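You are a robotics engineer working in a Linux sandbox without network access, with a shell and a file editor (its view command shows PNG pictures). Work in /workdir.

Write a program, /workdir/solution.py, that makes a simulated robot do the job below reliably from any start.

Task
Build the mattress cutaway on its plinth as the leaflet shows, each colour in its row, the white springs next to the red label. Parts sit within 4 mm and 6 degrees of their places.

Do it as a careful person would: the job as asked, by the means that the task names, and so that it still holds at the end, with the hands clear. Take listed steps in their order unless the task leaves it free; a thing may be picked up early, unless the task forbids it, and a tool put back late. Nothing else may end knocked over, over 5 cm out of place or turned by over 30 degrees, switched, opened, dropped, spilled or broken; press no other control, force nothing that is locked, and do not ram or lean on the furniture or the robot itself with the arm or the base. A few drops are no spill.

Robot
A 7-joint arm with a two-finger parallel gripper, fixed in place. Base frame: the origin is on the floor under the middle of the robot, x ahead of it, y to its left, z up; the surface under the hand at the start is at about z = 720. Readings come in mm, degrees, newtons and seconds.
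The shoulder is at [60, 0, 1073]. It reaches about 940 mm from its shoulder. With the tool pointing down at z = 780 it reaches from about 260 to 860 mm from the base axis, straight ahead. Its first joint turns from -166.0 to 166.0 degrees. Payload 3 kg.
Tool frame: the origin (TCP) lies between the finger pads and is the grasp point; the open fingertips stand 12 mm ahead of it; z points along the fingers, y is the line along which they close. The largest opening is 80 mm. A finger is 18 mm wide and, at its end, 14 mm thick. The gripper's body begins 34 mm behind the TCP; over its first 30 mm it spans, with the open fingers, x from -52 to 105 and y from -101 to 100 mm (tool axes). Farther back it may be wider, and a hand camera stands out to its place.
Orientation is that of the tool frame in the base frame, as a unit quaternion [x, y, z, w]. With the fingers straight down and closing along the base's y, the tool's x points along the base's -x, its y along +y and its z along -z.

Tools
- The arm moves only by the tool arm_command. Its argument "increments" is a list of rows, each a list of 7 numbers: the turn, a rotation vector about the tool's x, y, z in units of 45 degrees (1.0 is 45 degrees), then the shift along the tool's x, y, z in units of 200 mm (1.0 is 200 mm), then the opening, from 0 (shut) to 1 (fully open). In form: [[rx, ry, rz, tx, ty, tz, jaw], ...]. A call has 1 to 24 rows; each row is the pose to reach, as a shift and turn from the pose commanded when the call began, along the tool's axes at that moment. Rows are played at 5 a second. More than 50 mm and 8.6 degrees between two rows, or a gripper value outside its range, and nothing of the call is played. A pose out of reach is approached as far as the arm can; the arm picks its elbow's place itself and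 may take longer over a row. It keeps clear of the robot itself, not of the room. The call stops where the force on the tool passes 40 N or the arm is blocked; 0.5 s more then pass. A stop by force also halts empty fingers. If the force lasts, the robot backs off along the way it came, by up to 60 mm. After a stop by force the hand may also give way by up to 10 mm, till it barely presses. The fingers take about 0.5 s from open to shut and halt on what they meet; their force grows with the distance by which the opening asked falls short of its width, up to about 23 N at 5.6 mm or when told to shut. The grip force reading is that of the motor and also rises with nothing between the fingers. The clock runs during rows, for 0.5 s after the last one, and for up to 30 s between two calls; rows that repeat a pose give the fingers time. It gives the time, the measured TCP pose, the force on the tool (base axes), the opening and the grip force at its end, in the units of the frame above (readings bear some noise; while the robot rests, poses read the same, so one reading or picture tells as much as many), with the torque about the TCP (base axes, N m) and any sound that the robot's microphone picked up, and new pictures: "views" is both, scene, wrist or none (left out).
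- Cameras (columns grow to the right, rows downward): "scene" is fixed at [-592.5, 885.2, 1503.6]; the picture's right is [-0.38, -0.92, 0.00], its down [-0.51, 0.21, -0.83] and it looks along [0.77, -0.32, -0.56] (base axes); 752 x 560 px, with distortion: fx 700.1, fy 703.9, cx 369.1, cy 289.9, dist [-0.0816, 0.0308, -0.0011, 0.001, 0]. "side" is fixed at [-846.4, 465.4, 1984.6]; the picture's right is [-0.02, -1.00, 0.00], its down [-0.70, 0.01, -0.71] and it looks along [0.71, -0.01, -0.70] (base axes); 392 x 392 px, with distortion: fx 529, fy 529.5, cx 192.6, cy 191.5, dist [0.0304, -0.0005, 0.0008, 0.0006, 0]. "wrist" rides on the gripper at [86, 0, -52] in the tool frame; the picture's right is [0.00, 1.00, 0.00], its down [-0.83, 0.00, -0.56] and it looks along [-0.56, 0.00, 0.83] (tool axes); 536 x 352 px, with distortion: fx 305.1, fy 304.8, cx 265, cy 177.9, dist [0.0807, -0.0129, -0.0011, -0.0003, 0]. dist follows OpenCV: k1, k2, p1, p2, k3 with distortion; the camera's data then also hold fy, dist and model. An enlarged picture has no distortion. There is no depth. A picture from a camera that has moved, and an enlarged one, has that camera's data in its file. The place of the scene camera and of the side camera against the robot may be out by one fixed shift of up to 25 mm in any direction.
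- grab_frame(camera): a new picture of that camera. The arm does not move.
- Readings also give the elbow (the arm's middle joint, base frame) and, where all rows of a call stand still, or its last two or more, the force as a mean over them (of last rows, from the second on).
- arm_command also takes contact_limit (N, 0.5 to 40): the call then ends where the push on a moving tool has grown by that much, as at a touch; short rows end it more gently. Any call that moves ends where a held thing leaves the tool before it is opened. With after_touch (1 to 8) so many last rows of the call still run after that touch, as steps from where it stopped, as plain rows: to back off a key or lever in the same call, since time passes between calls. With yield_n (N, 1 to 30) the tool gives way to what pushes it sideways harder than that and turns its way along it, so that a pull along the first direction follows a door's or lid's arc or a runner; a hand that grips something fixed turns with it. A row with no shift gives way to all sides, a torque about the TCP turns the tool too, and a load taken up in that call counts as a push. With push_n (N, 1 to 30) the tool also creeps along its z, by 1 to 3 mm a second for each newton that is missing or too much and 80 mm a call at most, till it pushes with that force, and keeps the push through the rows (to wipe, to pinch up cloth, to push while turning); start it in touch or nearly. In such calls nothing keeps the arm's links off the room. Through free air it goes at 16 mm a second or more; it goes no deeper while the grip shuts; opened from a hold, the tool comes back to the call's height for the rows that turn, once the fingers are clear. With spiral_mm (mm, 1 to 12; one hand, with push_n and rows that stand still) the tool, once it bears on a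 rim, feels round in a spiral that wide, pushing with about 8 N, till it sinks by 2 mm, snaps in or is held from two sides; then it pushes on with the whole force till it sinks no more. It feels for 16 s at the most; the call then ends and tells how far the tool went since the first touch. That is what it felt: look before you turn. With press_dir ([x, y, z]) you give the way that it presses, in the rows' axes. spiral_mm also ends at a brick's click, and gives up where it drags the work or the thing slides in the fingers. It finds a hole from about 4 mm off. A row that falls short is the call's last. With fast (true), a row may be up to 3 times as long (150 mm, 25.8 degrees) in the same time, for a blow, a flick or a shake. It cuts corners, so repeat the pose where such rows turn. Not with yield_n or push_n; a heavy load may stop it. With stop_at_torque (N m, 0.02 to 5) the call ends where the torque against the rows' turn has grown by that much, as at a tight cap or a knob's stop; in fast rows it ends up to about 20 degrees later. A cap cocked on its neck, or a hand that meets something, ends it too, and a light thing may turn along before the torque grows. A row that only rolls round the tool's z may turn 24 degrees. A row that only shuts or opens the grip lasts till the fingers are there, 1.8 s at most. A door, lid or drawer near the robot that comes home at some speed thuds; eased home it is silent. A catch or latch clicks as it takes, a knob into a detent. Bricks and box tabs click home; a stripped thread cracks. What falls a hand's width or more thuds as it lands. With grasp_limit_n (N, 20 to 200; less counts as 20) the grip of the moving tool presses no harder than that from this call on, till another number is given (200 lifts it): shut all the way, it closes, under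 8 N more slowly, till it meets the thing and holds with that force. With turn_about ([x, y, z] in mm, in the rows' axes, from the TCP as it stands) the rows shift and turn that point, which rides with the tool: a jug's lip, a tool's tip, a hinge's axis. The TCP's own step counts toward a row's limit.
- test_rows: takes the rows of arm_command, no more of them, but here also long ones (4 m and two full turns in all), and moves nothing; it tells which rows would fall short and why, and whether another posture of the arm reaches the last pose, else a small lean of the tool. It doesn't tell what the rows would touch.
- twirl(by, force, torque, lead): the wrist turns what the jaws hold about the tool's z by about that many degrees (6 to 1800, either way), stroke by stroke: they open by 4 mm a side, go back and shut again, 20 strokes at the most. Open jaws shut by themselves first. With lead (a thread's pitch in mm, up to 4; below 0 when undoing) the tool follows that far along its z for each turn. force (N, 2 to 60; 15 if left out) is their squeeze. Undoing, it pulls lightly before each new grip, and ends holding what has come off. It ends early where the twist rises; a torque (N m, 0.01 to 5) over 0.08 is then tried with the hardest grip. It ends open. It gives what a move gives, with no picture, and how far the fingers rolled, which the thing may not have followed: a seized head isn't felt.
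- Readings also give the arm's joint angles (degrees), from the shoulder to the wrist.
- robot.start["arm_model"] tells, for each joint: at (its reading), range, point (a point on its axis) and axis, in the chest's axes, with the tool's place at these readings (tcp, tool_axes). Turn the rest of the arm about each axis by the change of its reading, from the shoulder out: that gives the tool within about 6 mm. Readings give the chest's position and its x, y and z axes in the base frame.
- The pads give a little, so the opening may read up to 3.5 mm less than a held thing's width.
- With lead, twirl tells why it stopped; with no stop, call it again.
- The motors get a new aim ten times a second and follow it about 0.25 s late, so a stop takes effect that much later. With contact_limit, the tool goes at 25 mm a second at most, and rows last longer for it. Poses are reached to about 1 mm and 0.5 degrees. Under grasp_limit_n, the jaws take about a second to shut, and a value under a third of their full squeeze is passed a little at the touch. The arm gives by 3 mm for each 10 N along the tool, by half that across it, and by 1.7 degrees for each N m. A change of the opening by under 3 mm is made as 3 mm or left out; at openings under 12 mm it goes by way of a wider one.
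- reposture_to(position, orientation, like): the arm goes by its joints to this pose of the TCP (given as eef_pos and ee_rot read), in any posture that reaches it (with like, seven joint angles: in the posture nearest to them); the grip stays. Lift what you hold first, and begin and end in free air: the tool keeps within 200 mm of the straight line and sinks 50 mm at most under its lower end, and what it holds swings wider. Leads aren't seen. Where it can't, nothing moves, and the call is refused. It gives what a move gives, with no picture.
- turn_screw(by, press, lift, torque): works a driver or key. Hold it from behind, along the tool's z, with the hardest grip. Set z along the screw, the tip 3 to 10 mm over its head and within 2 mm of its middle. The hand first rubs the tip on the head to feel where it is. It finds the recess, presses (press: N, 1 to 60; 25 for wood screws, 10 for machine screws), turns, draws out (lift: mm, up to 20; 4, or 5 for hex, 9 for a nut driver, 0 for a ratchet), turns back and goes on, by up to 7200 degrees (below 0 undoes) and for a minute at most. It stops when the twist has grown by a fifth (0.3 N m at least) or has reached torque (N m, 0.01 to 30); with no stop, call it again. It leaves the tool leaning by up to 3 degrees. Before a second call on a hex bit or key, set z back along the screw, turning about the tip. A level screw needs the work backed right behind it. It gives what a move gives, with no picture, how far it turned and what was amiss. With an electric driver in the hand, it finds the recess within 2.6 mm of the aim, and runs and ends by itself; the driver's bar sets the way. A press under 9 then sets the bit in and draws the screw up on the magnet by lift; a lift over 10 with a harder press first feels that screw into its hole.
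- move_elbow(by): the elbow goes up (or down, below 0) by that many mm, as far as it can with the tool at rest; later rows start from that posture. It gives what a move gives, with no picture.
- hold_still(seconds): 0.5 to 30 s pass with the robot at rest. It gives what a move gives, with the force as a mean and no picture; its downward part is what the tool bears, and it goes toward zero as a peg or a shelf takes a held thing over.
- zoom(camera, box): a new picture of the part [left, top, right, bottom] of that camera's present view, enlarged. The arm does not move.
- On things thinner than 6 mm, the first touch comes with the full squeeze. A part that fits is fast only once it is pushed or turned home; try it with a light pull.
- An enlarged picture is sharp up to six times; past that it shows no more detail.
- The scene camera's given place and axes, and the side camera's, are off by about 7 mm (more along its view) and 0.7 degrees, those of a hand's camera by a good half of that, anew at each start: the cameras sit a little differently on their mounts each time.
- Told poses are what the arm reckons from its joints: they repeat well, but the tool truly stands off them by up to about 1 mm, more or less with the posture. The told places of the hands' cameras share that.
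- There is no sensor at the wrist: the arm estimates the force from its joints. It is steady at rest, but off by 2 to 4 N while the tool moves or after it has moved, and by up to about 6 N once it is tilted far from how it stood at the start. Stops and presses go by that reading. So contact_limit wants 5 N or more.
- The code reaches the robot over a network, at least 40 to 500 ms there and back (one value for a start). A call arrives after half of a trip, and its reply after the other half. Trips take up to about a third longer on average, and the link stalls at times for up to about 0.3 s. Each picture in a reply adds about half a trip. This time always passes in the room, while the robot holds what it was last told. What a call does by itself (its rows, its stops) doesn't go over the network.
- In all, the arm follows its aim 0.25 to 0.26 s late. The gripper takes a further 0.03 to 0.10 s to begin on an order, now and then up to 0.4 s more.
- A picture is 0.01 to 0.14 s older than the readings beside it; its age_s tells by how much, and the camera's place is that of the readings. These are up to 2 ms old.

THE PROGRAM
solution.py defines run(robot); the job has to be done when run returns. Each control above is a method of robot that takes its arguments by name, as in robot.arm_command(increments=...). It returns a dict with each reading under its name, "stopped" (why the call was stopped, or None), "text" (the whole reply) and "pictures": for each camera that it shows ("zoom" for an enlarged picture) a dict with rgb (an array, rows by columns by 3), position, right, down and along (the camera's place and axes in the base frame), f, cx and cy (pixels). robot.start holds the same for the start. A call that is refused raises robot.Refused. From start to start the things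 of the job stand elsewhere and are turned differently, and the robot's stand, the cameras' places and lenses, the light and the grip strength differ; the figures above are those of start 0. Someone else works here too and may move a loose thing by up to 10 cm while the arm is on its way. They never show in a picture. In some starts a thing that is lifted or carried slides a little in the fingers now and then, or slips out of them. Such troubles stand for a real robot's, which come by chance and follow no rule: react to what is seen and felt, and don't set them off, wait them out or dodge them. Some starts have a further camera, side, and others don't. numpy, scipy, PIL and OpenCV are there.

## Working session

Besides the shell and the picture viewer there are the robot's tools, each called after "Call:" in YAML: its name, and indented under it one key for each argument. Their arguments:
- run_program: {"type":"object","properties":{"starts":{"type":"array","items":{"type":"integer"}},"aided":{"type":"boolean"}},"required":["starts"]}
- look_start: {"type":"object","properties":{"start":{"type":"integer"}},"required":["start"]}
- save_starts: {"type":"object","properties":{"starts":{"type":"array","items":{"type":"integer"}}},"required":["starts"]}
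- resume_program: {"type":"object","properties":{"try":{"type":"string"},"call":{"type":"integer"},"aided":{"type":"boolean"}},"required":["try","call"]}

Start 0 reads:
time_s: 0.0
eef_pos: [498.5, 49.6, 1003.6]
ee_rot: [0.0, 1.0, 0.0, 0.0]
ft_force: [0.0, 0.0, 0.0]
moment: [0.0, 0.0, 0.0]
width: 80.0
finger_force: 0.0
joint angles: [4.7, -13.1, 1.7, 144.0, 0.6, 49.1, 6.0]
elbow: [68.2, 3.0, 1399.0]
chest position: [-0.0, -0.0, 1073.0]
chest axes: [[1.0, 0.0, 0.0], [0.0, 1.0, 0.0], [0.0, 0.0, 1.0]]
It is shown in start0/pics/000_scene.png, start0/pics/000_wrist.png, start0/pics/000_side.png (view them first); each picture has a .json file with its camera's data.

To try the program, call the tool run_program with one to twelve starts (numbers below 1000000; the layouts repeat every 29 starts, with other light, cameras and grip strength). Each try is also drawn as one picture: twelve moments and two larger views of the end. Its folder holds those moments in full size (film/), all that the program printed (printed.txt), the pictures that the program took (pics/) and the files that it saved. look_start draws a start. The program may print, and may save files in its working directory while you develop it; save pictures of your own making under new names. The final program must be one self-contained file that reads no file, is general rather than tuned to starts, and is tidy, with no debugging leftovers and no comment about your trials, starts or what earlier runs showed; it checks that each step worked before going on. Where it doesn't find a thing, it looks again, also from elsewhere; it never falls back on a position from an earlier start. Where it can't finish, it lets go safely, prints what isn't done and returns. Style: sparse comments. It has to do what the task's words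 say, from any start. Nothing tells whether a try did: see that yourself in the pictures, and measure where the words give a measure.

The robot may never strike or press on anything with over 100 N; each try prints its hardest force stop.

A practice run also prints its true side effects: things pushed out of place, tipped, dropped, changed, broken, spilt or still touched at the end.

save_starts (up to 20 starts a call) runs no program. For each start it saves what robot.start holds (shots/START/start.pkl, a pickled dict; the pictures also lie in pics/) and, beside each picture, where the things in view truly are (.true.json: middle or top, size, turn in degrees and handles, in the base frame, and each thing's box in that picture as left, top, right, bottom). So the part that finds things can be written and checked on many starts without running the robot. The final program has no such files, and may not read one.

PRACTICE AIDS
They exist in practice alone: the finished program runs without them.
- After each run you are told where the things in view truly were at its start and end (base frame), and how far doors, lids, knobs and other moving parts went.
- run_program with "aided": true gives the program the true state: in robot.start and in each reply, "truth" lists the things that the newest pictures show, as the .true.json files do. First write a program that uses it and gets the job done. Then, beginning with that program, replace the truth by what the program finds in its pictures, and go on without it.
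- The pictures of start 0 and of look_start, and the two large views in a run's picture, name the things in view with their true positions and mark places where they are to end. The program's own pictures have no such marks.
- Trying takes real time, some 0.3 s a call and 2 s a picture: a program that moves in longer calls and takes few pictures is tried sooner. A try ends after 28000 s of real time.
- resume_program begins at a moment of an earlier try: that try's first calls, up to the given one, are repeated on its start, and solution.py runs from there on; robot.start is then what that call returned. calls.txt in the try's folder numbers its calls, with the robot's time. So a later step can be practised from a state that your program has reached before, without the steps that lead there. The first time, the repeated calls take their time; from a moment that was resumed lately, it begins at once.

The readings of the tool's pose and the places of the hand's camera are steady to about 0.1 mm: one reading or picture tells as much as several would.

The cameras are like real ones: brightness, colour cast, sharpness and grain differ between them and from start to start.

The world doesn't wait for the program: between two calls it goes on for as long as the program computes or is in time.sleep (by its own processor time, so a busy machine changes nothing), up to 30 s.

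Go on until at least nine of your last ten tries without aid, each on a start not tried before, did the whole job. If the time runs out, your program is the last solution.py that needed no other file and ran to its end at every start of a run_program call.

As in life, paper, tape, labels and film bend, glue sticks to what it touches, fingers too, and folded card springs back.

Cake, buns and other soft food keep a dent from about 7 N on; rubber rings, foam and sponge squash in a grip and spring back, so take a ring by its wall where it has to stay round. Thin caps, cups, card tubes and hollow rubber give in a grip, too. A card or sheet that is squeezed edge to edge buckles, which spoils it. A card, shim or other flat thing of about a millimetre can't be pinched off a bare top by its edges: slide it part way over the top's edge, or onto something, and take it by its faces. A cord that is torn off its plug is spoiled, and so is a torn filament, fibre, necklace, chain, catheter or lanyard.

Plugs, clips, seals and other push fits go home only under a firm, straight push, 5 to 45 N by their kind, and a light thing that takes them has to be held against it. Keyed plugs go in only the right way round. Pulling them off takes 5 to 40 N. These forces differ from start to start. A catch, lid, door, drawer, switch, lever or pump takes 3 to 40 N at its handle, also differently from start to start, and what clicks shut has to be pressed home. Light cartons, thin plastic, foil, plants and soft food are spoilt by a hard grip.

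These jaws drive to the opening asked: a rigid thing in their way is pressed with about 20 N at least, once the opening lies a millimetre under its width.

```bash
cd /workdir; ls -laR . | head -50; cat start0/pics/*.json; nproc; free -g; python3 -c "import cv2, scipy, numpy; print(cv2.__version__, scipy.__version__, numpy.__version__)"; pip list 2>/dev/null
```

```text
.:
total 16
drwxr-xr-x  4 agent agent 4096 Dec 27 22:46 .
drwxr-xr-x 22 root  root  4096 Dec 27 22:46 ..
drwxr-xr-x  2 agent agent 4096 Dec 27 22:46 pics
drwxr-xr-x  3 agent agent 4096 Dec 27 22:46 start0

./pics:
total 8
drwxr-xr-x 2 agent agent 4096 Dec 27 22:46 .
drwxr-xr-x 4 agent agent 4096 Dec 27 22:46 ..

./start0:
total 12
drwxr-xr-x 3 agent agent 4096 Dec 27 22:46 .
drwxr-xr-x 4 agent agent 4096 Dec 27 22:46 ..
drwxr-xr-x 2 agent agent 4096 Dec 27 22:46 pics

./start0/pics:
total 1084
drwxr-xr-x 2 agent agent   4096 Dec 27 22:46 .
drwxr-xr-x 3 agent agent   4096 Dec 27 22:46 ..
-rw-r--r-- 1 agent agent    276 Jan  1  1970 000_scene.json
-rw-r--r-- 1 agent agent 593423 Jan  1  1970 000_scene.png
-rw-r--r-- 1 agent agent    276 Jan  1  1970 000_side.json
-rw-r--r-- 1 agent agent 239984 Jan  1  1970 000_side.png
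-rw-r--r-- 1 agent agent    274 Jan  1  1970 000_wrist.json
-rw-r--r-- 1 agent agent 253417 Jan  1  1970 000_wrist.png
{"position": [-592.5, 885.2, 1503.6], "right": [-0.3829, -0.9238, 0.0], "down": [-0.5137, 0.2129, -0.8311], "along": [0.7678, -0.3182, -0.5561], "f": 700.1, "cx": 369.1, "cy": 289.9, "fy": 703.9, "dist": [-0.0816, 0.0308, -0.0011, 0.001, 0], "model": "radial", "age_s": 0.024}{"position": [-846.4, 465.4, 1984.6], "right": [-0.0153, -0.9999, 0.0], "down": [-0.7004, 0.0107, -0.7137], "along": [0.7136, -0.0109, -0.7005], "f": 529.0, "cx": 192.6, "cy": 191.5, "fy": 529.5, "dist": [0.0304, -0.0005, 0.0008, 0.0006, 0], "model": "radial", "age_s": 0.029}{"position": [411.5, 49.3, 1056.1], "right": [0.0002, 1.0, -0.0003], "down": [0.8268, -0.0001, 0.5625], "along": [0.5625, -0.0004, -0.8268], "f": 305.1, "cx": 265.0, "cy": 177.9, "fy": 304.8, "dist": [0.0807, -0.0129, -0.0011, -0.0003, 0], "model": "radial", "age_s": 0.041}2
               total        used        free      shared  buff/cache   available
Mem:               3           0           3           0           0           3
Swap:              0           0           0
4.12.0 1.16.1 2.3.5
```

View /workdir/start0/pics/000_scene.png

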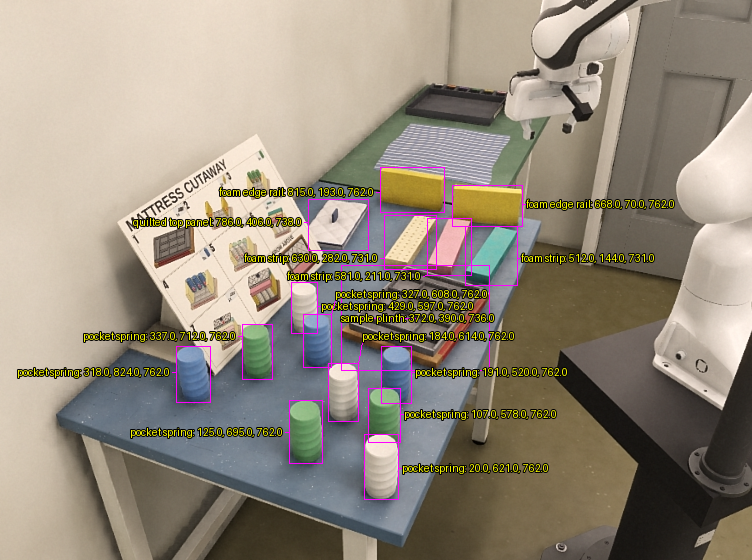

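View /workdir/start0/pics/000_wrist.png

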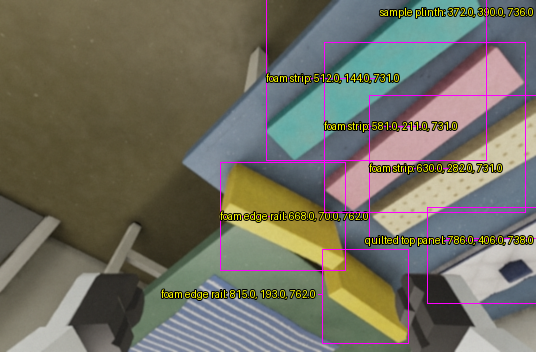

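View /workdir/start0/pics/000_side.png

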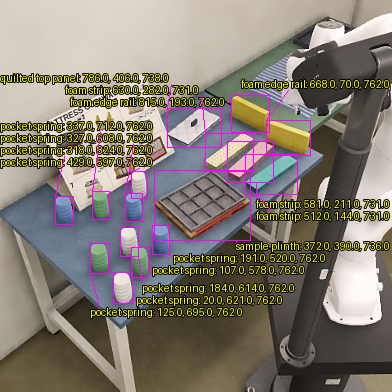

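Call:
save_starts:
  starts: [0,1,2,3,4,5,6,7,8,9,10,11,12,13,14,15,16,17,18,19]

```text
shots/0: start.pkl, pics/000_scene.true.json, pics/000_wrist.true.json, pics/000_side.true.json
shots/1: start.pkl, pics/000_scene.true.json, pics/000_wrist.true.json, pics/000_side.true.json
shots/2: start.pkl, pics/000_scene.true.json, pics/000_wrist.true.json, pics/000_side.true.json
shots/3: start.pkl, pics/000_scene.true.json, pics/000_wrist.true.json, pics/000_side.true.json
shots/4: start.pkl, pics/000_scene.true.json, pics/000_wrist.true.json, pics/000_side.true.json
shots/5: start.pkl, pics/000_scene.true.json, pics/000_wrist.true.json, pics/000_side.true.json
shots/6: start.pkl, pics/000_scene.true.json, pics/000_wrist.true.json, pics/000_side.true.json
shots/7: start.pkl, pics/000_scene.true.json, pics/000_wrist.true.json, pics/000_side.true.json
shots/8: start.pkl, pics/000_scene.true.json, pics/000_wrist.true.json, pics/000_side.true.json
shots/9: start.pkl, pics/000_scene.true.json, pics/000_wrist.true.json, pics/000_side.true.json
shots/10: start.pkl, pics/000_scene.true.json, pics/000_wrist.true.json, pics/000_side.true.json
shots/11: start.pkl, pics/000_scene.true.json, pics/000_wrist.true.json, pics/000_side.true.json
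shots/12: start.pkl, pics/000_scene.true.json, pics/000_wrist.true.json, pics/000_side.true.json
shots/13: start.pkl, pics/000_scene.true.json, pics/000_wrist.true.json, pics/000_side.true.json
shots/14: start.pkl, pics/000_scene.true.json, pics/000_wrist.true.json, pics/000_side.true.json
shots/15: start.pkl, pics/000_scene.true.json, pics/000_wrist.true.json, pics/000_side.true.json
shots/16: start.pkl, pics/000_scene.true.json, pics/000_wrist.true.json, pics/000_side.true.json
shots/17: start.pkl, pics/000_scene.true.json, pics/000_wrist.true.json, pics/000_side.true.json
shots/18: start.pkl, pics/000_scene.true.json, pics/000_wrist.true.json, pics/000_side.true.json
shots/19: start.pkl, pics/000_scene.true.json, pics/000_wrist.true.json, pics/000_side.true.json
```

Call:
save_starts:
  starts: [20,21,22,23,24,25,26,27,28,29,30,31]

```text
shots/20: start.pkl, pics/000_scene.true.json, pics/000_wrist.true.json, pics/000_side.true.json
shots/21: start.pkl, pics/000_scene.true.json, pics/000_wrist.true.json, pics/000_side.true.json
shots/22: start.pkl, pics/000_scene.true.json, pics/000_wrist.true.json, pics/000_side.true.json
shots/23: start.pkl, pics/000_scene.true.json, pics/000_wrist.true.json, pics/000_side.true.json
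shots/24: start.pkl, pics/000_scene.true.json, pics/000_wrist.true.json, pics/000_side.true.json
shots/25: start.pkl, pics/000_scene.true.json, pics/000_wrist.true.json, pics/000_side.true.json
shots/26: start.pkl, pics/000_scene.true.json, pics/000_wrist.true.json, pics/000_side.true.json
shots/27: start.pkl, pics/000_scene.true.json, pics/000_wrist.true.json, pics/000_side.true.json
shots/28: start.pkl, pics/000_scene.true.json, pics/000_wrist.true.json, pics/000_side.true.json
shots/29: start.pkl, pics/000_scene.true.json, pics/000_wrist.true.json, pics/000_side.true.json
shots/30: start.pkl, pics/000_scene.true.json, pics/000_wrist.true.json, pics/000_side.true.json
shots/31: start.pkl, pics/000_scene.true.json, pics/000_wrist.true.json, pics/000_side.true.json
```

```bash
cd /workdir; ls -R shots/0; cat shots/0/pics/000_scene.true.json; python3 -c "
import pickle
d=pickle.load(open('shots/0/start.pkl','rb'))
for k,v in d.items():
    if k=='pictures':
        for c,p in v.items(): print(c,{a:(b if a!='rgb' else b.shape) for a,b in p.items()})
    else: print(k,v)
"
```

```text
shots/0:
pics
start.pkl

shots/0/pics:
000_scene.json
000_scene.png
000_scene.true.json
000_side.json
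000_side.png
000_side.true.json
000_wrist.json
000_wrist.png
000_wrist.true.json
{"time_s": 0.0, "things": [{"name": "sample plinth", "centre": [372.0, 390.0, 736.0], "size": [250.0, 192.0, 32.0], "yaw": -52.0, "tilt": 0, "foot_top_z": [720.0, 752.0], "box": [341, 265, 489, 370]}, {"name": "pocket spring", "centre": [184.0, 614.0, 762.0], "size": [47.0, 47.0, 85.0], "yaw": -48.0, "tilt": 0, "foot_top_z": [720.0, 805.0], "box": [328, 363, 358, 421]}, {"name": "pocket spring", "centre": [20.0, 621.0, 762.0], "size": [47.0, 47.0, 85.0], "yaw": 41.0, "tilt": 0, "foot_top_z": [720.0, 805.0], "box": [364, 434, 398, 499]}, {"name": "pocket spring", "centre": [429.0, 597.0, 762.0], "size": [47.0, 47.0, 85.0], "yaw": -147.0, "tilt": 0, "foot_top_z": [720.0, 805.0], "box": [291, 282, 317, 333]}, {"name": "pocket spring", "centre": [191.0, 520.0, 762.0], "size": [47.0, 47.0, 85.0], "yaw": 44.0, "tilt": 0, "foot_top_z": [720.0, 805.0], "box": [381, 346, 411, 403]}, {"name": "pocket spring", "centre": [318.0, 824.0, 762.0], "size": [47.0, 47.0, 85.0], "yaw": -76.0, "tilt": 0, "foot_top_z": [720.0, 805.0], "box": [176, 346, 210, 402]}, {"name": "pocket spring", "centre": [327.0, 608.0, 762.0], "size": [47.0, 47.0, 85.0], "yaw": 83.0, "tilt": 0, "foot_top_z": [720.0, 805.0], "box": [303, 314, 331, 367]}, {"name": "pocket spring", "centre": [337.0, 712.0, 762.0], "size": [47.0, 47.0, 85.0], "yaw": -26.0, "tilt": 0, "foot_top_z": [720.0, 805.0], "box": [242, 324, 272, 379]}, {"name": "pocket spring", "centre": [107.0, 578.0, 762.0], "size": [47.0, 47.0, 85.0], "yaw": 52.0, "tilt": 0, "foot_top_z": [720.0, 805.0], "box": [368, 388, 400, 442]}, {"name": "pocket spring", "centre": [125.0, 695.0, 762.0], "size": [47.0, 47.0, 85.0], "yaw": -89.0, "tilt": 0, "foot_top_z": [720.0, 805.0], "box":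 [289, 400, 322, 463]}, {"name": "foam edge rail", "centre": [668.0, 70.0, 762.0], "size": [24.0, 156.0, 85.0], "yaw": -33.0, "tilt": 0, "foot_top_z": [720.0, 805.0], "box": [452, 185, 522, 226]}, {"name": "foam edge rail", "centre": [815.0, 193.0, 762.0], "size": [24.0, 156.0, 85.0], "yaw": -43.0, "tilt": 0, "foot_top_z": [720.0, 805.0], "box": [380, 167, 444, 212]}, {"name": "foam strip", "centre": [581.0, 211.0, 731.0], "size": [214.0, 52.0, 22.0], "yaw": -40.0, "tilt": 0, "foot_top_z": [720.0, 742.0], "box": [427, 218, 471, 275]}, {"name": "foam strip", "centre": [630.0, 282.0, 731.0], "size": [214.0, 52.0, 22.0], "yaw": -44.0, "tilt": 0, "foot_top_z": [720.0, 742.0], "box": [384, 215, 436, 269]}, {"name": "foam strip", "centre": [512.0, 144.0, 731.0], "size": [214.0, 52.0, 22.0], "yaw": -48.0, "tilt": 0, "foot_top_z": [720.0, 742.0], "box": [465, 226, 517, 285]}, {"name": "quilted top panel", "centre": [786.0, 406.0, 738.0], "size": [214.0, 106.0, 37.0], "yaw": -38.0, "tilt": 0, "foot_top_z": [720.0, 757.0], "box": [308, 199, 368, 250]}]}stopped None
text time_s: 0.0
eef_pos: [498.5, 49.6, 1003.6]
ee_rot: [0.0, 1.0, 0.0, 0.0]
ft_force: [0.0, 0.0, 0.0]
moment: [0.0, 0.0, 0.0]
width: 80.0
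finger_force: 0.0
joint angles: [4.7, -13.1, 1.7, 144.0, 0.6, 49.1, 6.0]
elbow: [68.2, 3.0, 1399.0]
chest position: [-0.0, -0.0, 1073.0]
chest axes: [[1.0, 0.0, 0.0], [0.0, 1.0, 0.0], [0.0, 0.0, 1.0]]
time_s 0.0
eef_pos [498.5, 49.6, 1003.6]
ee_rot [0.0, 1.0, 0.0, 0.0]
ft_force [0.0, 0.0, 0.0]
moment [0.0, 0.0, 0.0]
width 80.0
finger_force 0.0
joint angles [4.7, -13.1, 1.7, 144.0, 0.6, 49.1, 6.0]
elbow [68.2, 3.0, 1399.0]
chest position [-0.0, -0.0, 1073.0]
chest axes [[1.0, 0.0, 0.0], [0.0, 1.0, 0.0], [0.0, 0.0, 1.0]]
scene {'position': array([-592.5,  885.2, 1503.6]), 'right': array([-0.3829, -0.9238,  0.    ]), 'down': array([-0.5137,  0.2129, -0.8311]), 'along': array([ 0.7678, -0.3182, -0.5561]), 'f': 700.1, 'cx': 369.1, 'cy': 289.9, 'fy': 703.9, 'dist': array([-0.0816,  0.0308, -0.0011,  0.001 ,  0.    ]), 'model': 'radial', 'age_s': 0.024, 'rgb': (560, 752, 3)}
wrist {'position': array([ 411.5,   49.3, 1056.1]), 'right': array([ 2.e-04,  1.e+00, -3.e-04]), 'down': array([ 8.268e-01, -1.000e-04,  5.625e-01]), 'along': array([ 5.625e-01, -4.000e-04, -8.268e-01]), 'f': 305.1, 'cx': 265.0, 'cy': 177.9, 'fy': 304.8, 'dist': array([ 0.0807, -0.0129, -0.0011, -0.0003,  0.    ]), 'model': 'radial', 'age_s': 0.041, 'rgb': (352, 536, 3)}
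side {'position': array([-846.4,  465.4, 1984.6]), 'right': array([-0.0153, -0.9999,  0.    ]), 'down': array([-0.7004,  0.0107, -0.7137]), 'along': array([ 0.7136, -0.0109, -0.7005]), 'f': 529.0, 'cx': 192.6, 'cy': 191.5, 'fy': 529.5, 'dist': array([ 0.0304, -0.0005,  0.0008,  0.0006,  0.    ]), 'model': 'radial', 'age_s': 0.029, 'rgb': (392, 392, 3)}
arm_model {'at': [4.71, -13.11, 1.71, 143.97, 0.57, 49.09, 5.97], 'range': [[-164.0, 164.0], [-99.0, 99.0], [-164.0, 164.0], [6.0, 174.0], [-164.0, 164.0], [-33.0, 179.0], [-209.0, 119.0]], 'point': [[60.0, 0.0, 0.0], [60.0, 0.0, 0.0], [-11.4, -5.9, 307.8], [68.4, 3.2, 326.5], [410.8, 40.2, 137.6], [410.8, 40.2, 137.6], [498.4, 49.5, 30.6]], 'axis': [[0.0, 0.0, 1.0], [-0.0822, 0.9966, 0.0], [-0.226, -0.0186, 0.974], [-0.1112, 0.9938, -0.0068], [0.752, 0.0797, -0.6544], [-0.1047, 0.9945, 0.0008], [0.0005, 0.0008, -1.0]], 'slides': [False, False, False, False, False, False, False], 'tcp': [498.4, 49.6, -69.4], 'tool_axes': [[-1.0, -0.0008, -0.0005], [-0.0008, 1.0, 0.0008], [0.0005, 0.0008, -1.0]]}
```

```bash
cd /workdir; mkdir -p dev; cat > dev/mont.py <<'E'
import pickle,cv2,numpy as np
def load(i): return pickle.load(open(f'/workdir/shots/{i}/start.pkl','rb'))
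for g in range(0,32,6):
    ims=[]
    for i in range(g,min(g+6,32)):
        d=load(i); im=d['pictures']['scene']['rgb'][...,::-1].copy()
        print(i,im.shape,list(d['pictures']),d['eef_pos'],d['pictures']['scene']['position'],d['pictures']['scene']['f'],d['pictures']['wrist']['rgb'].shape,d['pictures']['wrist']['f'], d['chest position'])
        im=cv2.resize(im,(752,560)); cv2.putText(im,str(i),(10,30),0,1,(0,0,255),2); ims.append(im)
    while len(ims)<6: ims.append(np.zeros_like(ims[0]))
    cv2.imwrite(f'dev/m{g}.jpg',np.vstack([np.hstack(ims[:3]),np.hstack(ims[3:])]))
E
python3 dev/mont.py
```

```text
0 (560, 752, 3) ['scene', 'wrist', 'side'] [498.5, 49.6, 1003.6] [-592.5  885.2 1503.6] 700.1 (352, 536, 3) 305.1 [-0.0, -0.0, 1073.0]
1 (560, 752, 3) ['scene', 'wrist', 'side'] [386.6, 404.9, 1046.9] [ 477.4 -525.6 1885.9] 700.1 (352, 536, 3) 305.1 [-0.0, 0.0, 1073.0]
2 (560, 752, 3) ['scene', 'wrist', 'side'] [439.5, 90.7, 968.3] [-207.8  363.3 1587. ] 587.7 (352, 536, 3) 305.1 [-0.1, 0.0, 1073.1]
3 (560, 752, 3) ['scene', 'wrist', 'side'] [352.7, 378.7, 1035.1] [ 138.  -568.1 1380. ] 566.1 (352, 536, 3) 305.1 [-0.0, -0.1, 1073.1]
4 (560, 752, 3) ['scene', 'wrist', 'side'] [393.3, 117.4, 1046.0] [-229.  507. 1604.] 575.1 (352, 536, 3) 305.1 [0.1, 0.0, 1072.9]
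5 (560, 752, 3) ['scene', 'wrist', 'side'] [507.3, 235.7, 982.7] [-185.6  643.3 1421.1] 603.0 (352, 536, 3) 305.1 [0.0, -0.0, 1072.9]
6 (560, 752, 3) ['scene', 'wrist', 'side'] [237.5, 318.2, 987.0] [-620.9  742.1 1676.3] 700.1 (352, 536, 3) 305.1 [0.0, -0.1, 1073.0]
7 (560, 752, 3) ['scene', 'wrist', 'side'] [43.7, 416.4, 972.6] [ 382.  -451.  1459.5] 552.4 (352, 536, 3) 305.1 [0.1, -0.0, 1073.1]
8 (560, 752, 3) ['scene', 'wrist', 'side'] [416.6, 316.5, 1052.9] [-311.9  662.8 1454.1] 630.8 (352, 536, 3) 305.1 [0.0, 0.0, 1072.9]
9 (560, 752, 3) ['scene', 'wrist', 'side'] [412.8, 255.4, 1062.8] [-2.0000e-01  1.5380e+03  1.8893e+03] 700.1 (352, 536, 3) 305.1 [-0.0, -0.1, 1073.1]
10 (560, 752, 3) ['scene', 'wrist', 'side'] [86.4, 469.0, 1032.6] [ 731.3 -515.3 1737.5] 687.6 (352, 536, 3) 305.1 [0.1, 0.1, 1072.9]
11 (560, 752, 3) ['scene', 'wrist', 'side'] [157.4, 480.4, 1063.4] [ 527.2 -211.  1641.5] 518.8 (352, 536, 3) 305.1 [0.0, 0.0, 1073.1]
12 (560, 752, 3) ['scene', 'wrist', 'side'] [415.6, 249.0, 997.7] [-207.9  658.9 1611.6] 579.5 (352, 536, 3) 305.1 [-0.2, 0.2, 1073.0]
13 (560, 752, 3) ['scene', 'wrist', 'side'] [507.2, 191.1, 1006.9] [-355.   472.7 1891.8] 700.1 (352, 536, 3) 305.1 [0.1, -0.0, 1073.1]
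14 (560, 752, 3) ['scene', 'wrist', 'side'] [466.0, 222.6, 982.4] [-358.2  292.6 1403.9] 566.6 (352, 536, 3) 305.1 [-0.0, -0.1, 1073.1]
15 (560, 752, 3) ['scene', 'wrist', 'side'] [435.7, 213.4, 1051.9] [-192.   589.5 1608.8] 536.1 (352, 536, 3) 305.1 [-0.1, -0.0, 1072.9]
16 (560, 752, 3) ['scene', 'wrist', 'side'] [180.6, 389.8, 978.2] [ 796.  -276.1 1447.7] 479.7 (352, 536, 3) 305.1 [0.1, -0.2, 1073.1]
17 (560, 752, 3) ['scene', 'wrist', 'side'] [413.5, 253.5, 1037.5] [-165.8  633.8 1483.6] 594.8 (352, 536, 3) 305.1 [-0.0, 0.0, 1073.1]
18 (560, 752, 3) ['scene', 'wrist', 'side'] [123.6, 535.3, 1008.5] [ 869.6 -610.6 1536.8] 700.1 (352, 536, 3) 305.1 [0.1, -0.0, 1072.9]
19 (560, 752, 3) ['scene', 'wrist', 'side'] [504.5, -69.9, 1016.2] [ 192.5  723.9 1485.9] 600.9 (352, 536, 3) 305.1 [0.1, 0.0, 1073.1]
20 (560, 752, 3) ['scene', 'wrist', 'side'] [390.8, 400.7, 1021.9] [ 664.1 -535.2 1365.9] 596.1 (352, 536, 3) 305.1 [0.1, -0.1, 1072.9]
21 (560, 752, 3) ['scene', 'wrist', 'side'] [272.9, 342.9, 977.6] [ 767.6 -344.5 1393.2] 514.9 (352, 536, 3) 305.1 [0.0, 0.1, 1072.9]
22 (560, 752, 3) ['scene', 'wrist', 'side'] [426.8, 43.9, 984.5] [-244.2  609.9 1477.2] 546.5 (352, 536, 3) 305.1 [0.0, -0.1, 1073.0]
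23 (560, 752, 3) ['scene', 'wrist', 'side'] [200.7, 336.4, 1014.0] [ 439.2 -246.9 1630. ] 537.3 (352, 536, 3) 305.1 [0.0, 0.0, 1073.0]
24 (560, 752, 3) ['scene', 'wrist', 'side'] [217.0, 425.2, 1046.0] [ 640.4 -369.1 1932.7] 661.3 (352, 536, 3) 305.1 [0.0, 0.1, 1073.1]
25 (560, 752, 3) ['scene', 'wrist', 'side'] [435.6, 305.3, 1053.1] [-311.   378.  1420.9] 602.2 (352, 536, 3) 305.1 [-0.1, 0.0, 1073.1]
26 (560, 752, 3) ['scene', 'wrist', 'side'] [413.2, 254.6, 981.4] [-561.4  588.6 1567.9] 700.1 (352, 536, 3) 305.1 [-0.0, -0.0, 1072.9]
27 (560, 752, 3) ['scene', 'wrist', 'side'] [548.9, 27.6, 1038.9] [-317.3  669.2 1398.9] 558.7 (352, 536, 3) 305.1 [0.0, 0.1, 1073.3]
28 (560, 752, 3) ['scene', 'wrist', 'side'] [416.1, 374.6, 1002.0] [ 498.3 -433.9 1417.5] 571.1 (352, 536, 3) 305.1 [0.1, -0.1, 1072.9]
29 (560, 752, 3) ['scene', 'wrist', 'side'] [288.9, 332.9, 989.7] [ -58.3  859.9 1552.1] 516.8 (352, 536, 3) 305.1 [0.3, 0.0, 1072.9]
30 (560, 752, 3) ['scene', 'wrist', 'side'] [414.5, 252.1, 984.8] [-345.7  687.1 1424.9] 624.8 (352, 536, 3) 305.1 [0.0, 0.1, 1073.1]
31 (560, 752, 3) ['scene', 'wrist', 'side'] [398.8, 276.4, 1021.9] [ 721.  -437.5 1354.2] 543.1 (352, 536, 3) 305.1 [0.1, -0.0, 1073.2]
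```

View /workdir/dev/m0.jpg

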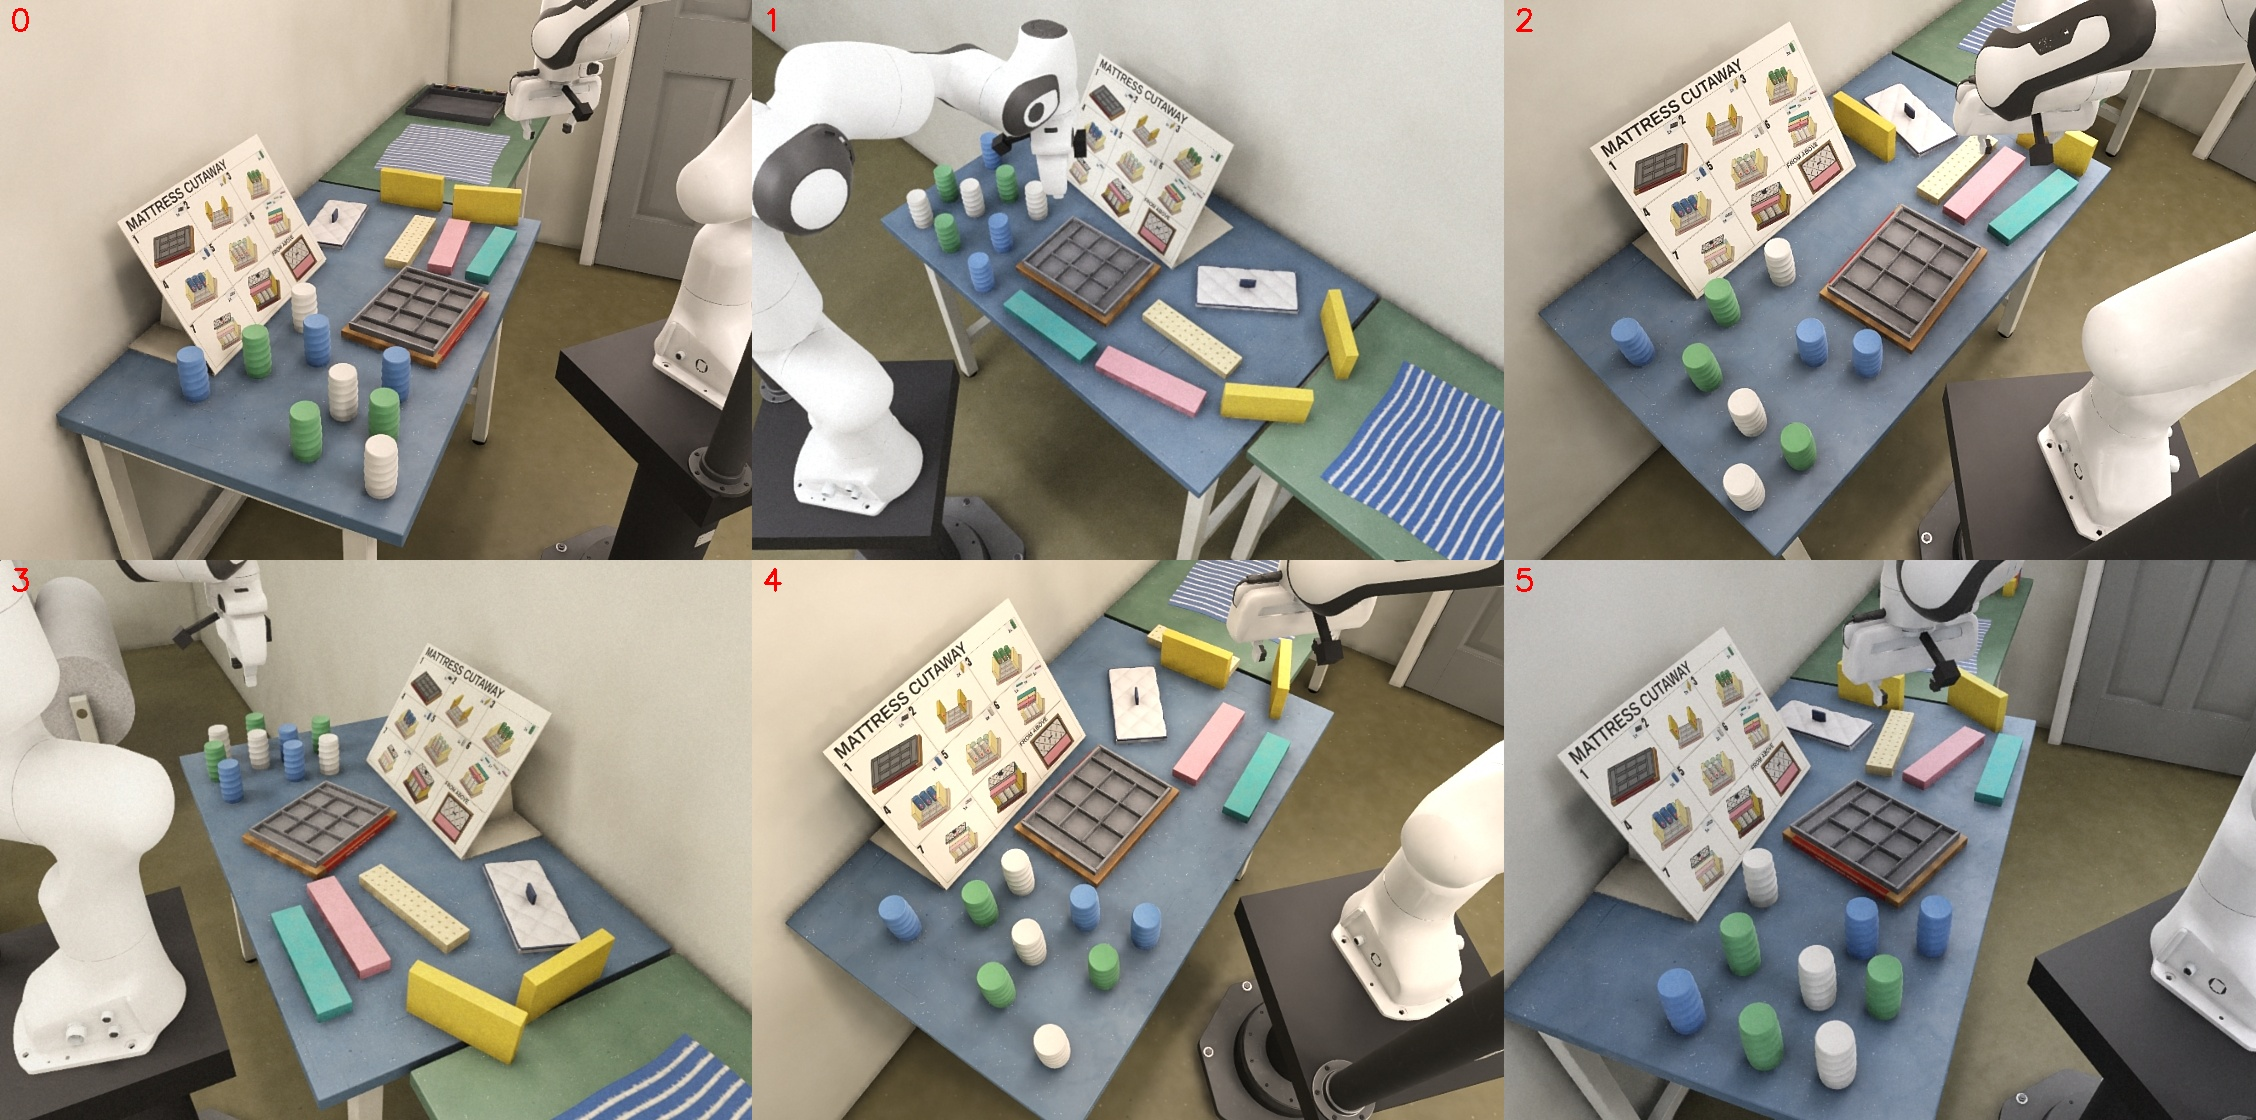

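```bash
cd /workdir; cat > solution.py <<'E'
import numpy as np, cv2
def run(robot):
    p=robot.start['pictures']['scene']
    r=robot.zoom(camera='scene',box=[80,30,380,300]); 
    print(r['text']); print({k:(v if k!='rgb' else v.shape) for k,v in r['pictures']['zoom'].items()})
    for b in ([70,100,220,230],[170,60,320,190],[220,20,370,150],[130,170,280,300],[230,110,380,240]):
        r=robot.zoom(camera='scene',box=b); print(r['pictures']['zoom']['rgb'].shape, r['time_s'] if 'time_s' in r else None)
    r=robot.zoom(camera='wrist',box=[100,100,300,250]); print({k:(v if k!='rgb' else v.shape) for k,v in r['pictures']['zoom'].items()})
    r=robot.zoom(camera='wrist',box=[0,0,536,352]); print({k:(v if k!='rgb' else v.shape) for k,v in r['pictures']['zoom'].items()})
    print([m for m in dir(robot) if not m.startswith('_')])
E
```

```text
(no output)
```

Call:
run_program:
  starts: [2]

```text
start 2: the program ran to its end; ended at 1 s after 8 calls; force stops 0; side effects: none; picture: runs/003_start2/film.png
truly, at the start (base frame, mm): sample plinth middle [382.0, 255.0, 736.0], turned 140.0 degrees; pocket spring middle [128.0, 518.0, 762.0], turned -128.0 degrees; pocket spring middle [19.0, 519.0, 762.0], turned 164.0 degrees; pocket spring middle [399.0, 472.0, 762.0], turned -102.0 degrees; pocket spring middle [212.0, 335.0, 762.0], turned -126.0 degrees; pocket spring middle [261.0, 707.0, 762.0], turned 28.0 degrees; pocket spring middle [237.0, 420.0, 762.0], turned -69.0 degrees; pocket spring middle [325.0, 567.0, 762.0], turned -111.0 degrees; pocket spring middle [71.0, 444.0, 762.0], turned 99.0 degrees; pocket spring middle [207.0, 591.0, 762.0], turned -33.0 degrees; foam edge rail middle [658.0, -79.0, 762.0], turned -44.0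 degrees; foam edge rail middle [731.0, 304.0, 762.0], turned 132.0 degrees; foam strip middle [582.0, 74.0, 731.0], turned -45.0 degrees; foam strip middle [635.0, 120.0, 731.0], turned -44.0 degrees; foam strip middle [519.0, -9.0, 731.0], turned -52.0 degrees; quilted top panel middle [793.0, 202.0, 738.0], turned -151.0 degrees
truly, at the end (base frame, mm): sample plinth middle [382.0, 255.0, 736.0], turned 140.0 degrees; pocket spring middle [128.0, 518.0, 762.0], turned -128.0 degrees; pocket spring middle [19.0, 519.0, 762.0], turned 164.0 degrees; pocket spring middle [399.0, 472.0, 762.0], turned -102.0 degrees; pocket spring middle [212.0, 335.0, 762.0], turned -126.0 degrees; pocket spring middle [261.0, 707.0, 762.0], turned 28.0 degrees; pocket spring middle [237.0, 420.0, 762.0], turned -69.0 degrees; pocket spring middle [325.0, 567.0, 762.0], turned -111.0 degrees; pocket spring middle [71.0, 444.0, 762.0], turned 99.0 degrees; pocket spring middle [207.0, 591.0, 762.0], turned -33.0 degrees; foam edge rail middle [658.0, -79.0, 762.0], turned -44.0 degrees; foam edge rail middle [731.0, 304.0, 762.0], turned 132.0 degrees; foam strip middle [582.0, 74.0, 731.0], turned -45.0 degrees; foam strip middle [635.0, 120.0, 731.0], turned -44.0 degrees; foam strip middle [519.0, -9.0, 731.0], turned -52.0 degrees; quilted top panel middle [793.0, 202.0, 738.0], turned -151.0 degrees
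2.03 times; it has an f, cx and cy of its own
{'position': array([-207.8,  363.3, 1587. ]), 'right': array([-0.0842, -0.9965,  0.    ]), 'down': array([-0.8379,  0.0708, -0.5412]), 'along': array([ 0.5393, -0.0456, -0.8409]), 'f': 1190.5, 'cx': 667.3, 'cy': 539.6, 'age_s': 0.114, 'rgb': (561, 752, 3)}
(561, 752, 3) None
(561, 752, 3) None
(561, 752, 3) None
(561, 752, 3) None
(561, 752, 3) None
{'position': array([ 352.6,   90.9, 1020.3]), 'right': array([ 3.e-04,  1.e+00, -1.e-03]), 'down': array([8.264e-01, 4.000e-04, 5.630e-01]), 'along': array([ 0.563 , -0.0011, -0.8264]), 'f': 717.5, 'cx': 416.6, 'cy': 182.0, 'age_s': 0.118, 'rgb': (351, 536, 3)}
{'position': array([ 352.6,   90.9, 1020.3]), 'right': array([ 4.e-04,  1.e+00, -1.e-03]), 'down': array([8.265e-01, 3.000e-04, 5.629e-01]), 'along': array([ 0.563 , -0.0011, -0.8265]), 'f': 311.4, 'cx': 265.0, 'cy': 176.9, 'age_s': 0.108, 'rgb': (351, 536, 3)}
['Refused', 'start']
```

View /workdir/dev/m6.jpg

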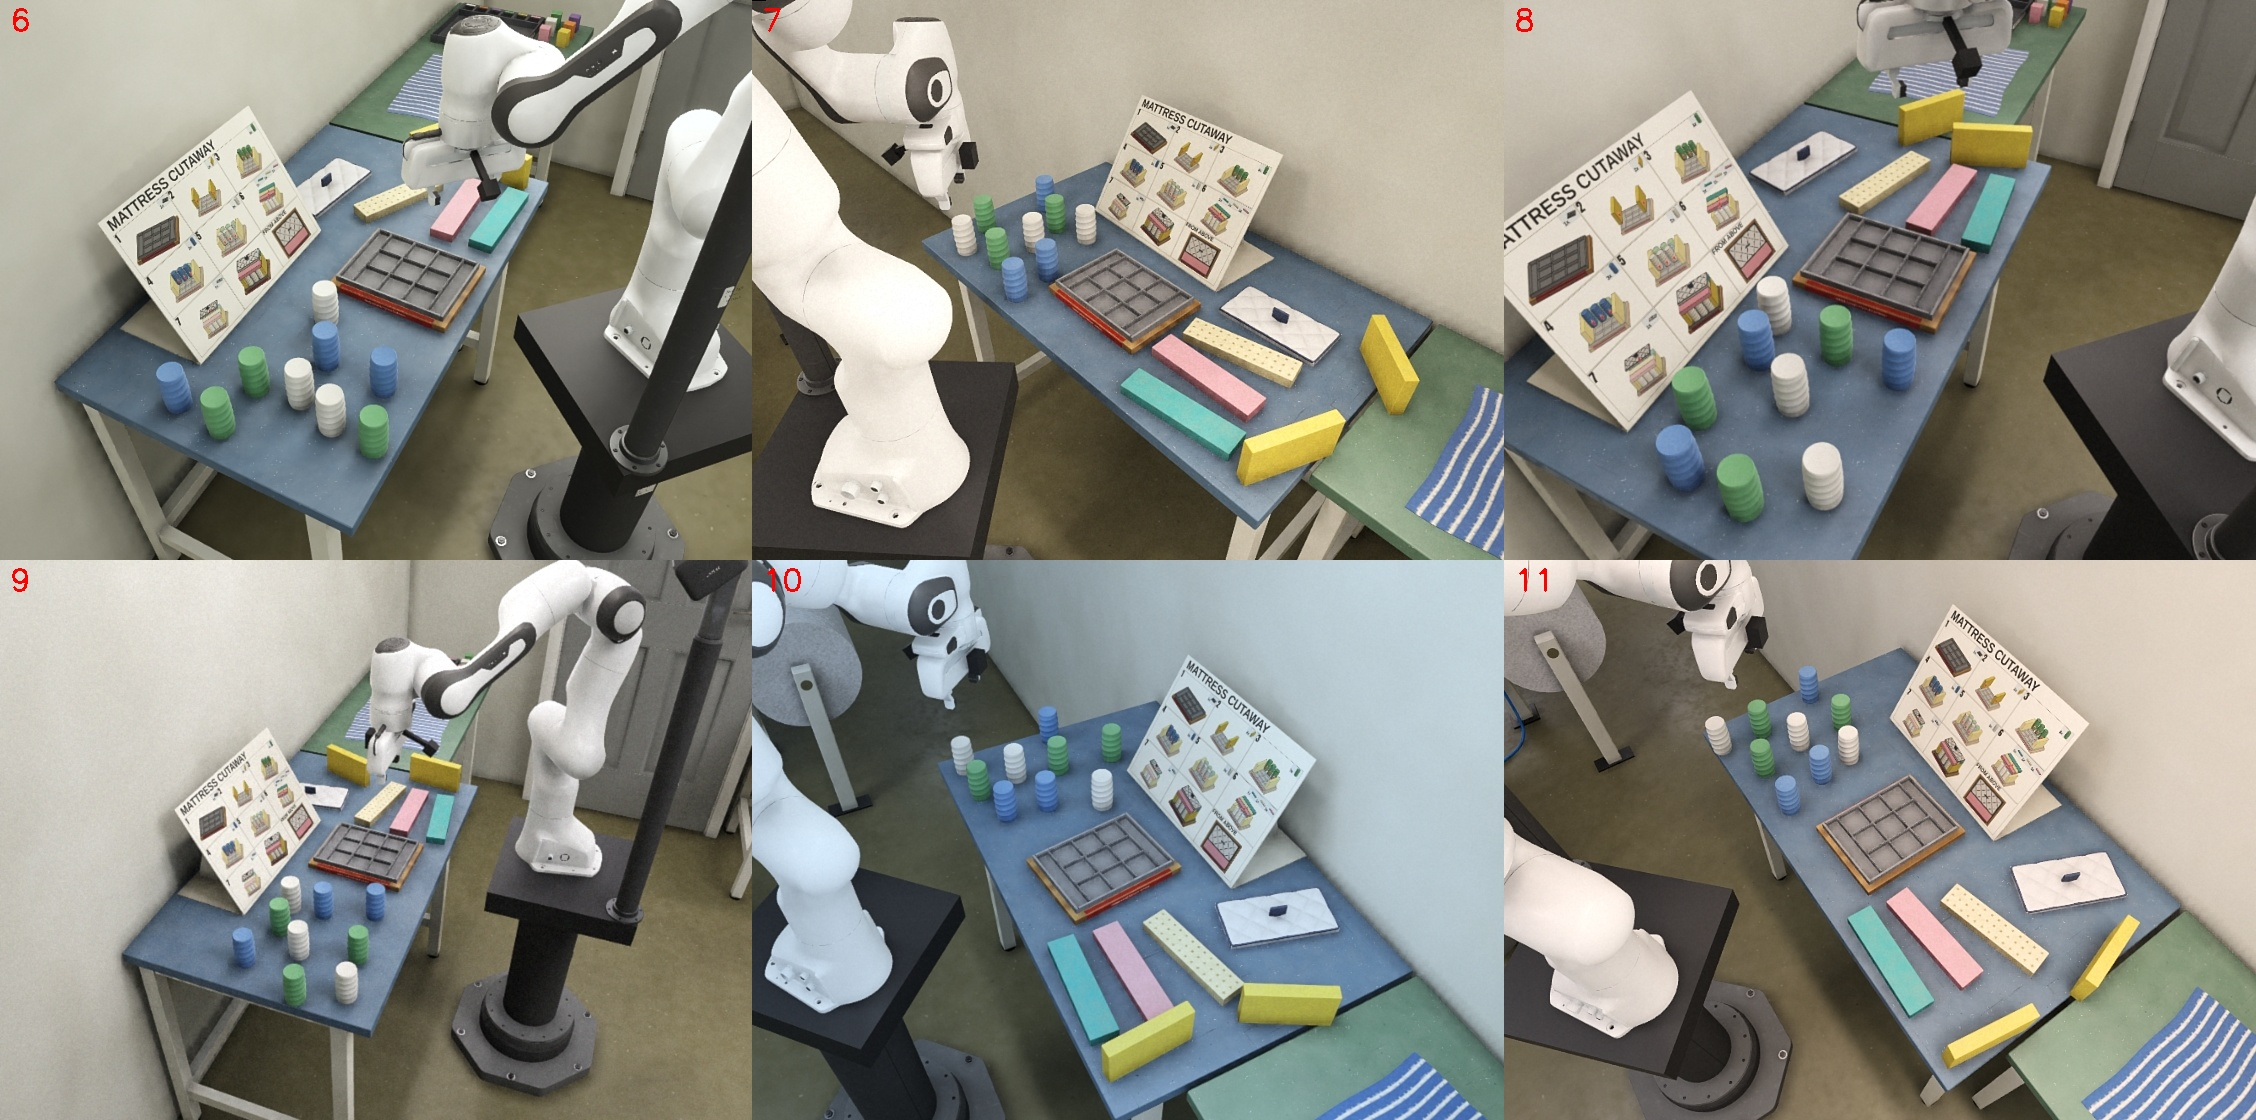

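```bash
cd /workdir; ls -R runs/003_start2; cat runs/003_start2/calls.txt
```

```text
runs/003_start2:
calls.txt
film
film.png
pics
printed.txt
solution.py

runs/003_start2/film:
00_0s.png
01_0s.png
02_0s.png
03_0s.png
04_0s.png
05_0s.png
06_1s.png
07_1s.png
08_1s.png
09_1s.png
10_1s.png
11_1s.png

runs/003_start2/pics:
000_scene.json
000_scene.png
000_side.json
000_side.png
000_wrist.json
000_wrist.png
001_zoom.json
001_zoom.png
002_zoom.json
002_zoom.png
003_zoom.json
003_zoom.png
004_zoom.json
004_zoom.png
005_zoom.json
005_zoom.png
006_zoom.json
006_zoom.png
007_zoom.json
007_zoom.png
008_zoom.json
008_zoom.png
1 0.1 s zoom
2 0.1 s zoom
3 0.2 s zoom
4 0.3 s zoom
5 0.4 s zoom
6 0.5 s zoom
7 0.6 s zoom
8 0.7 s zoom
```

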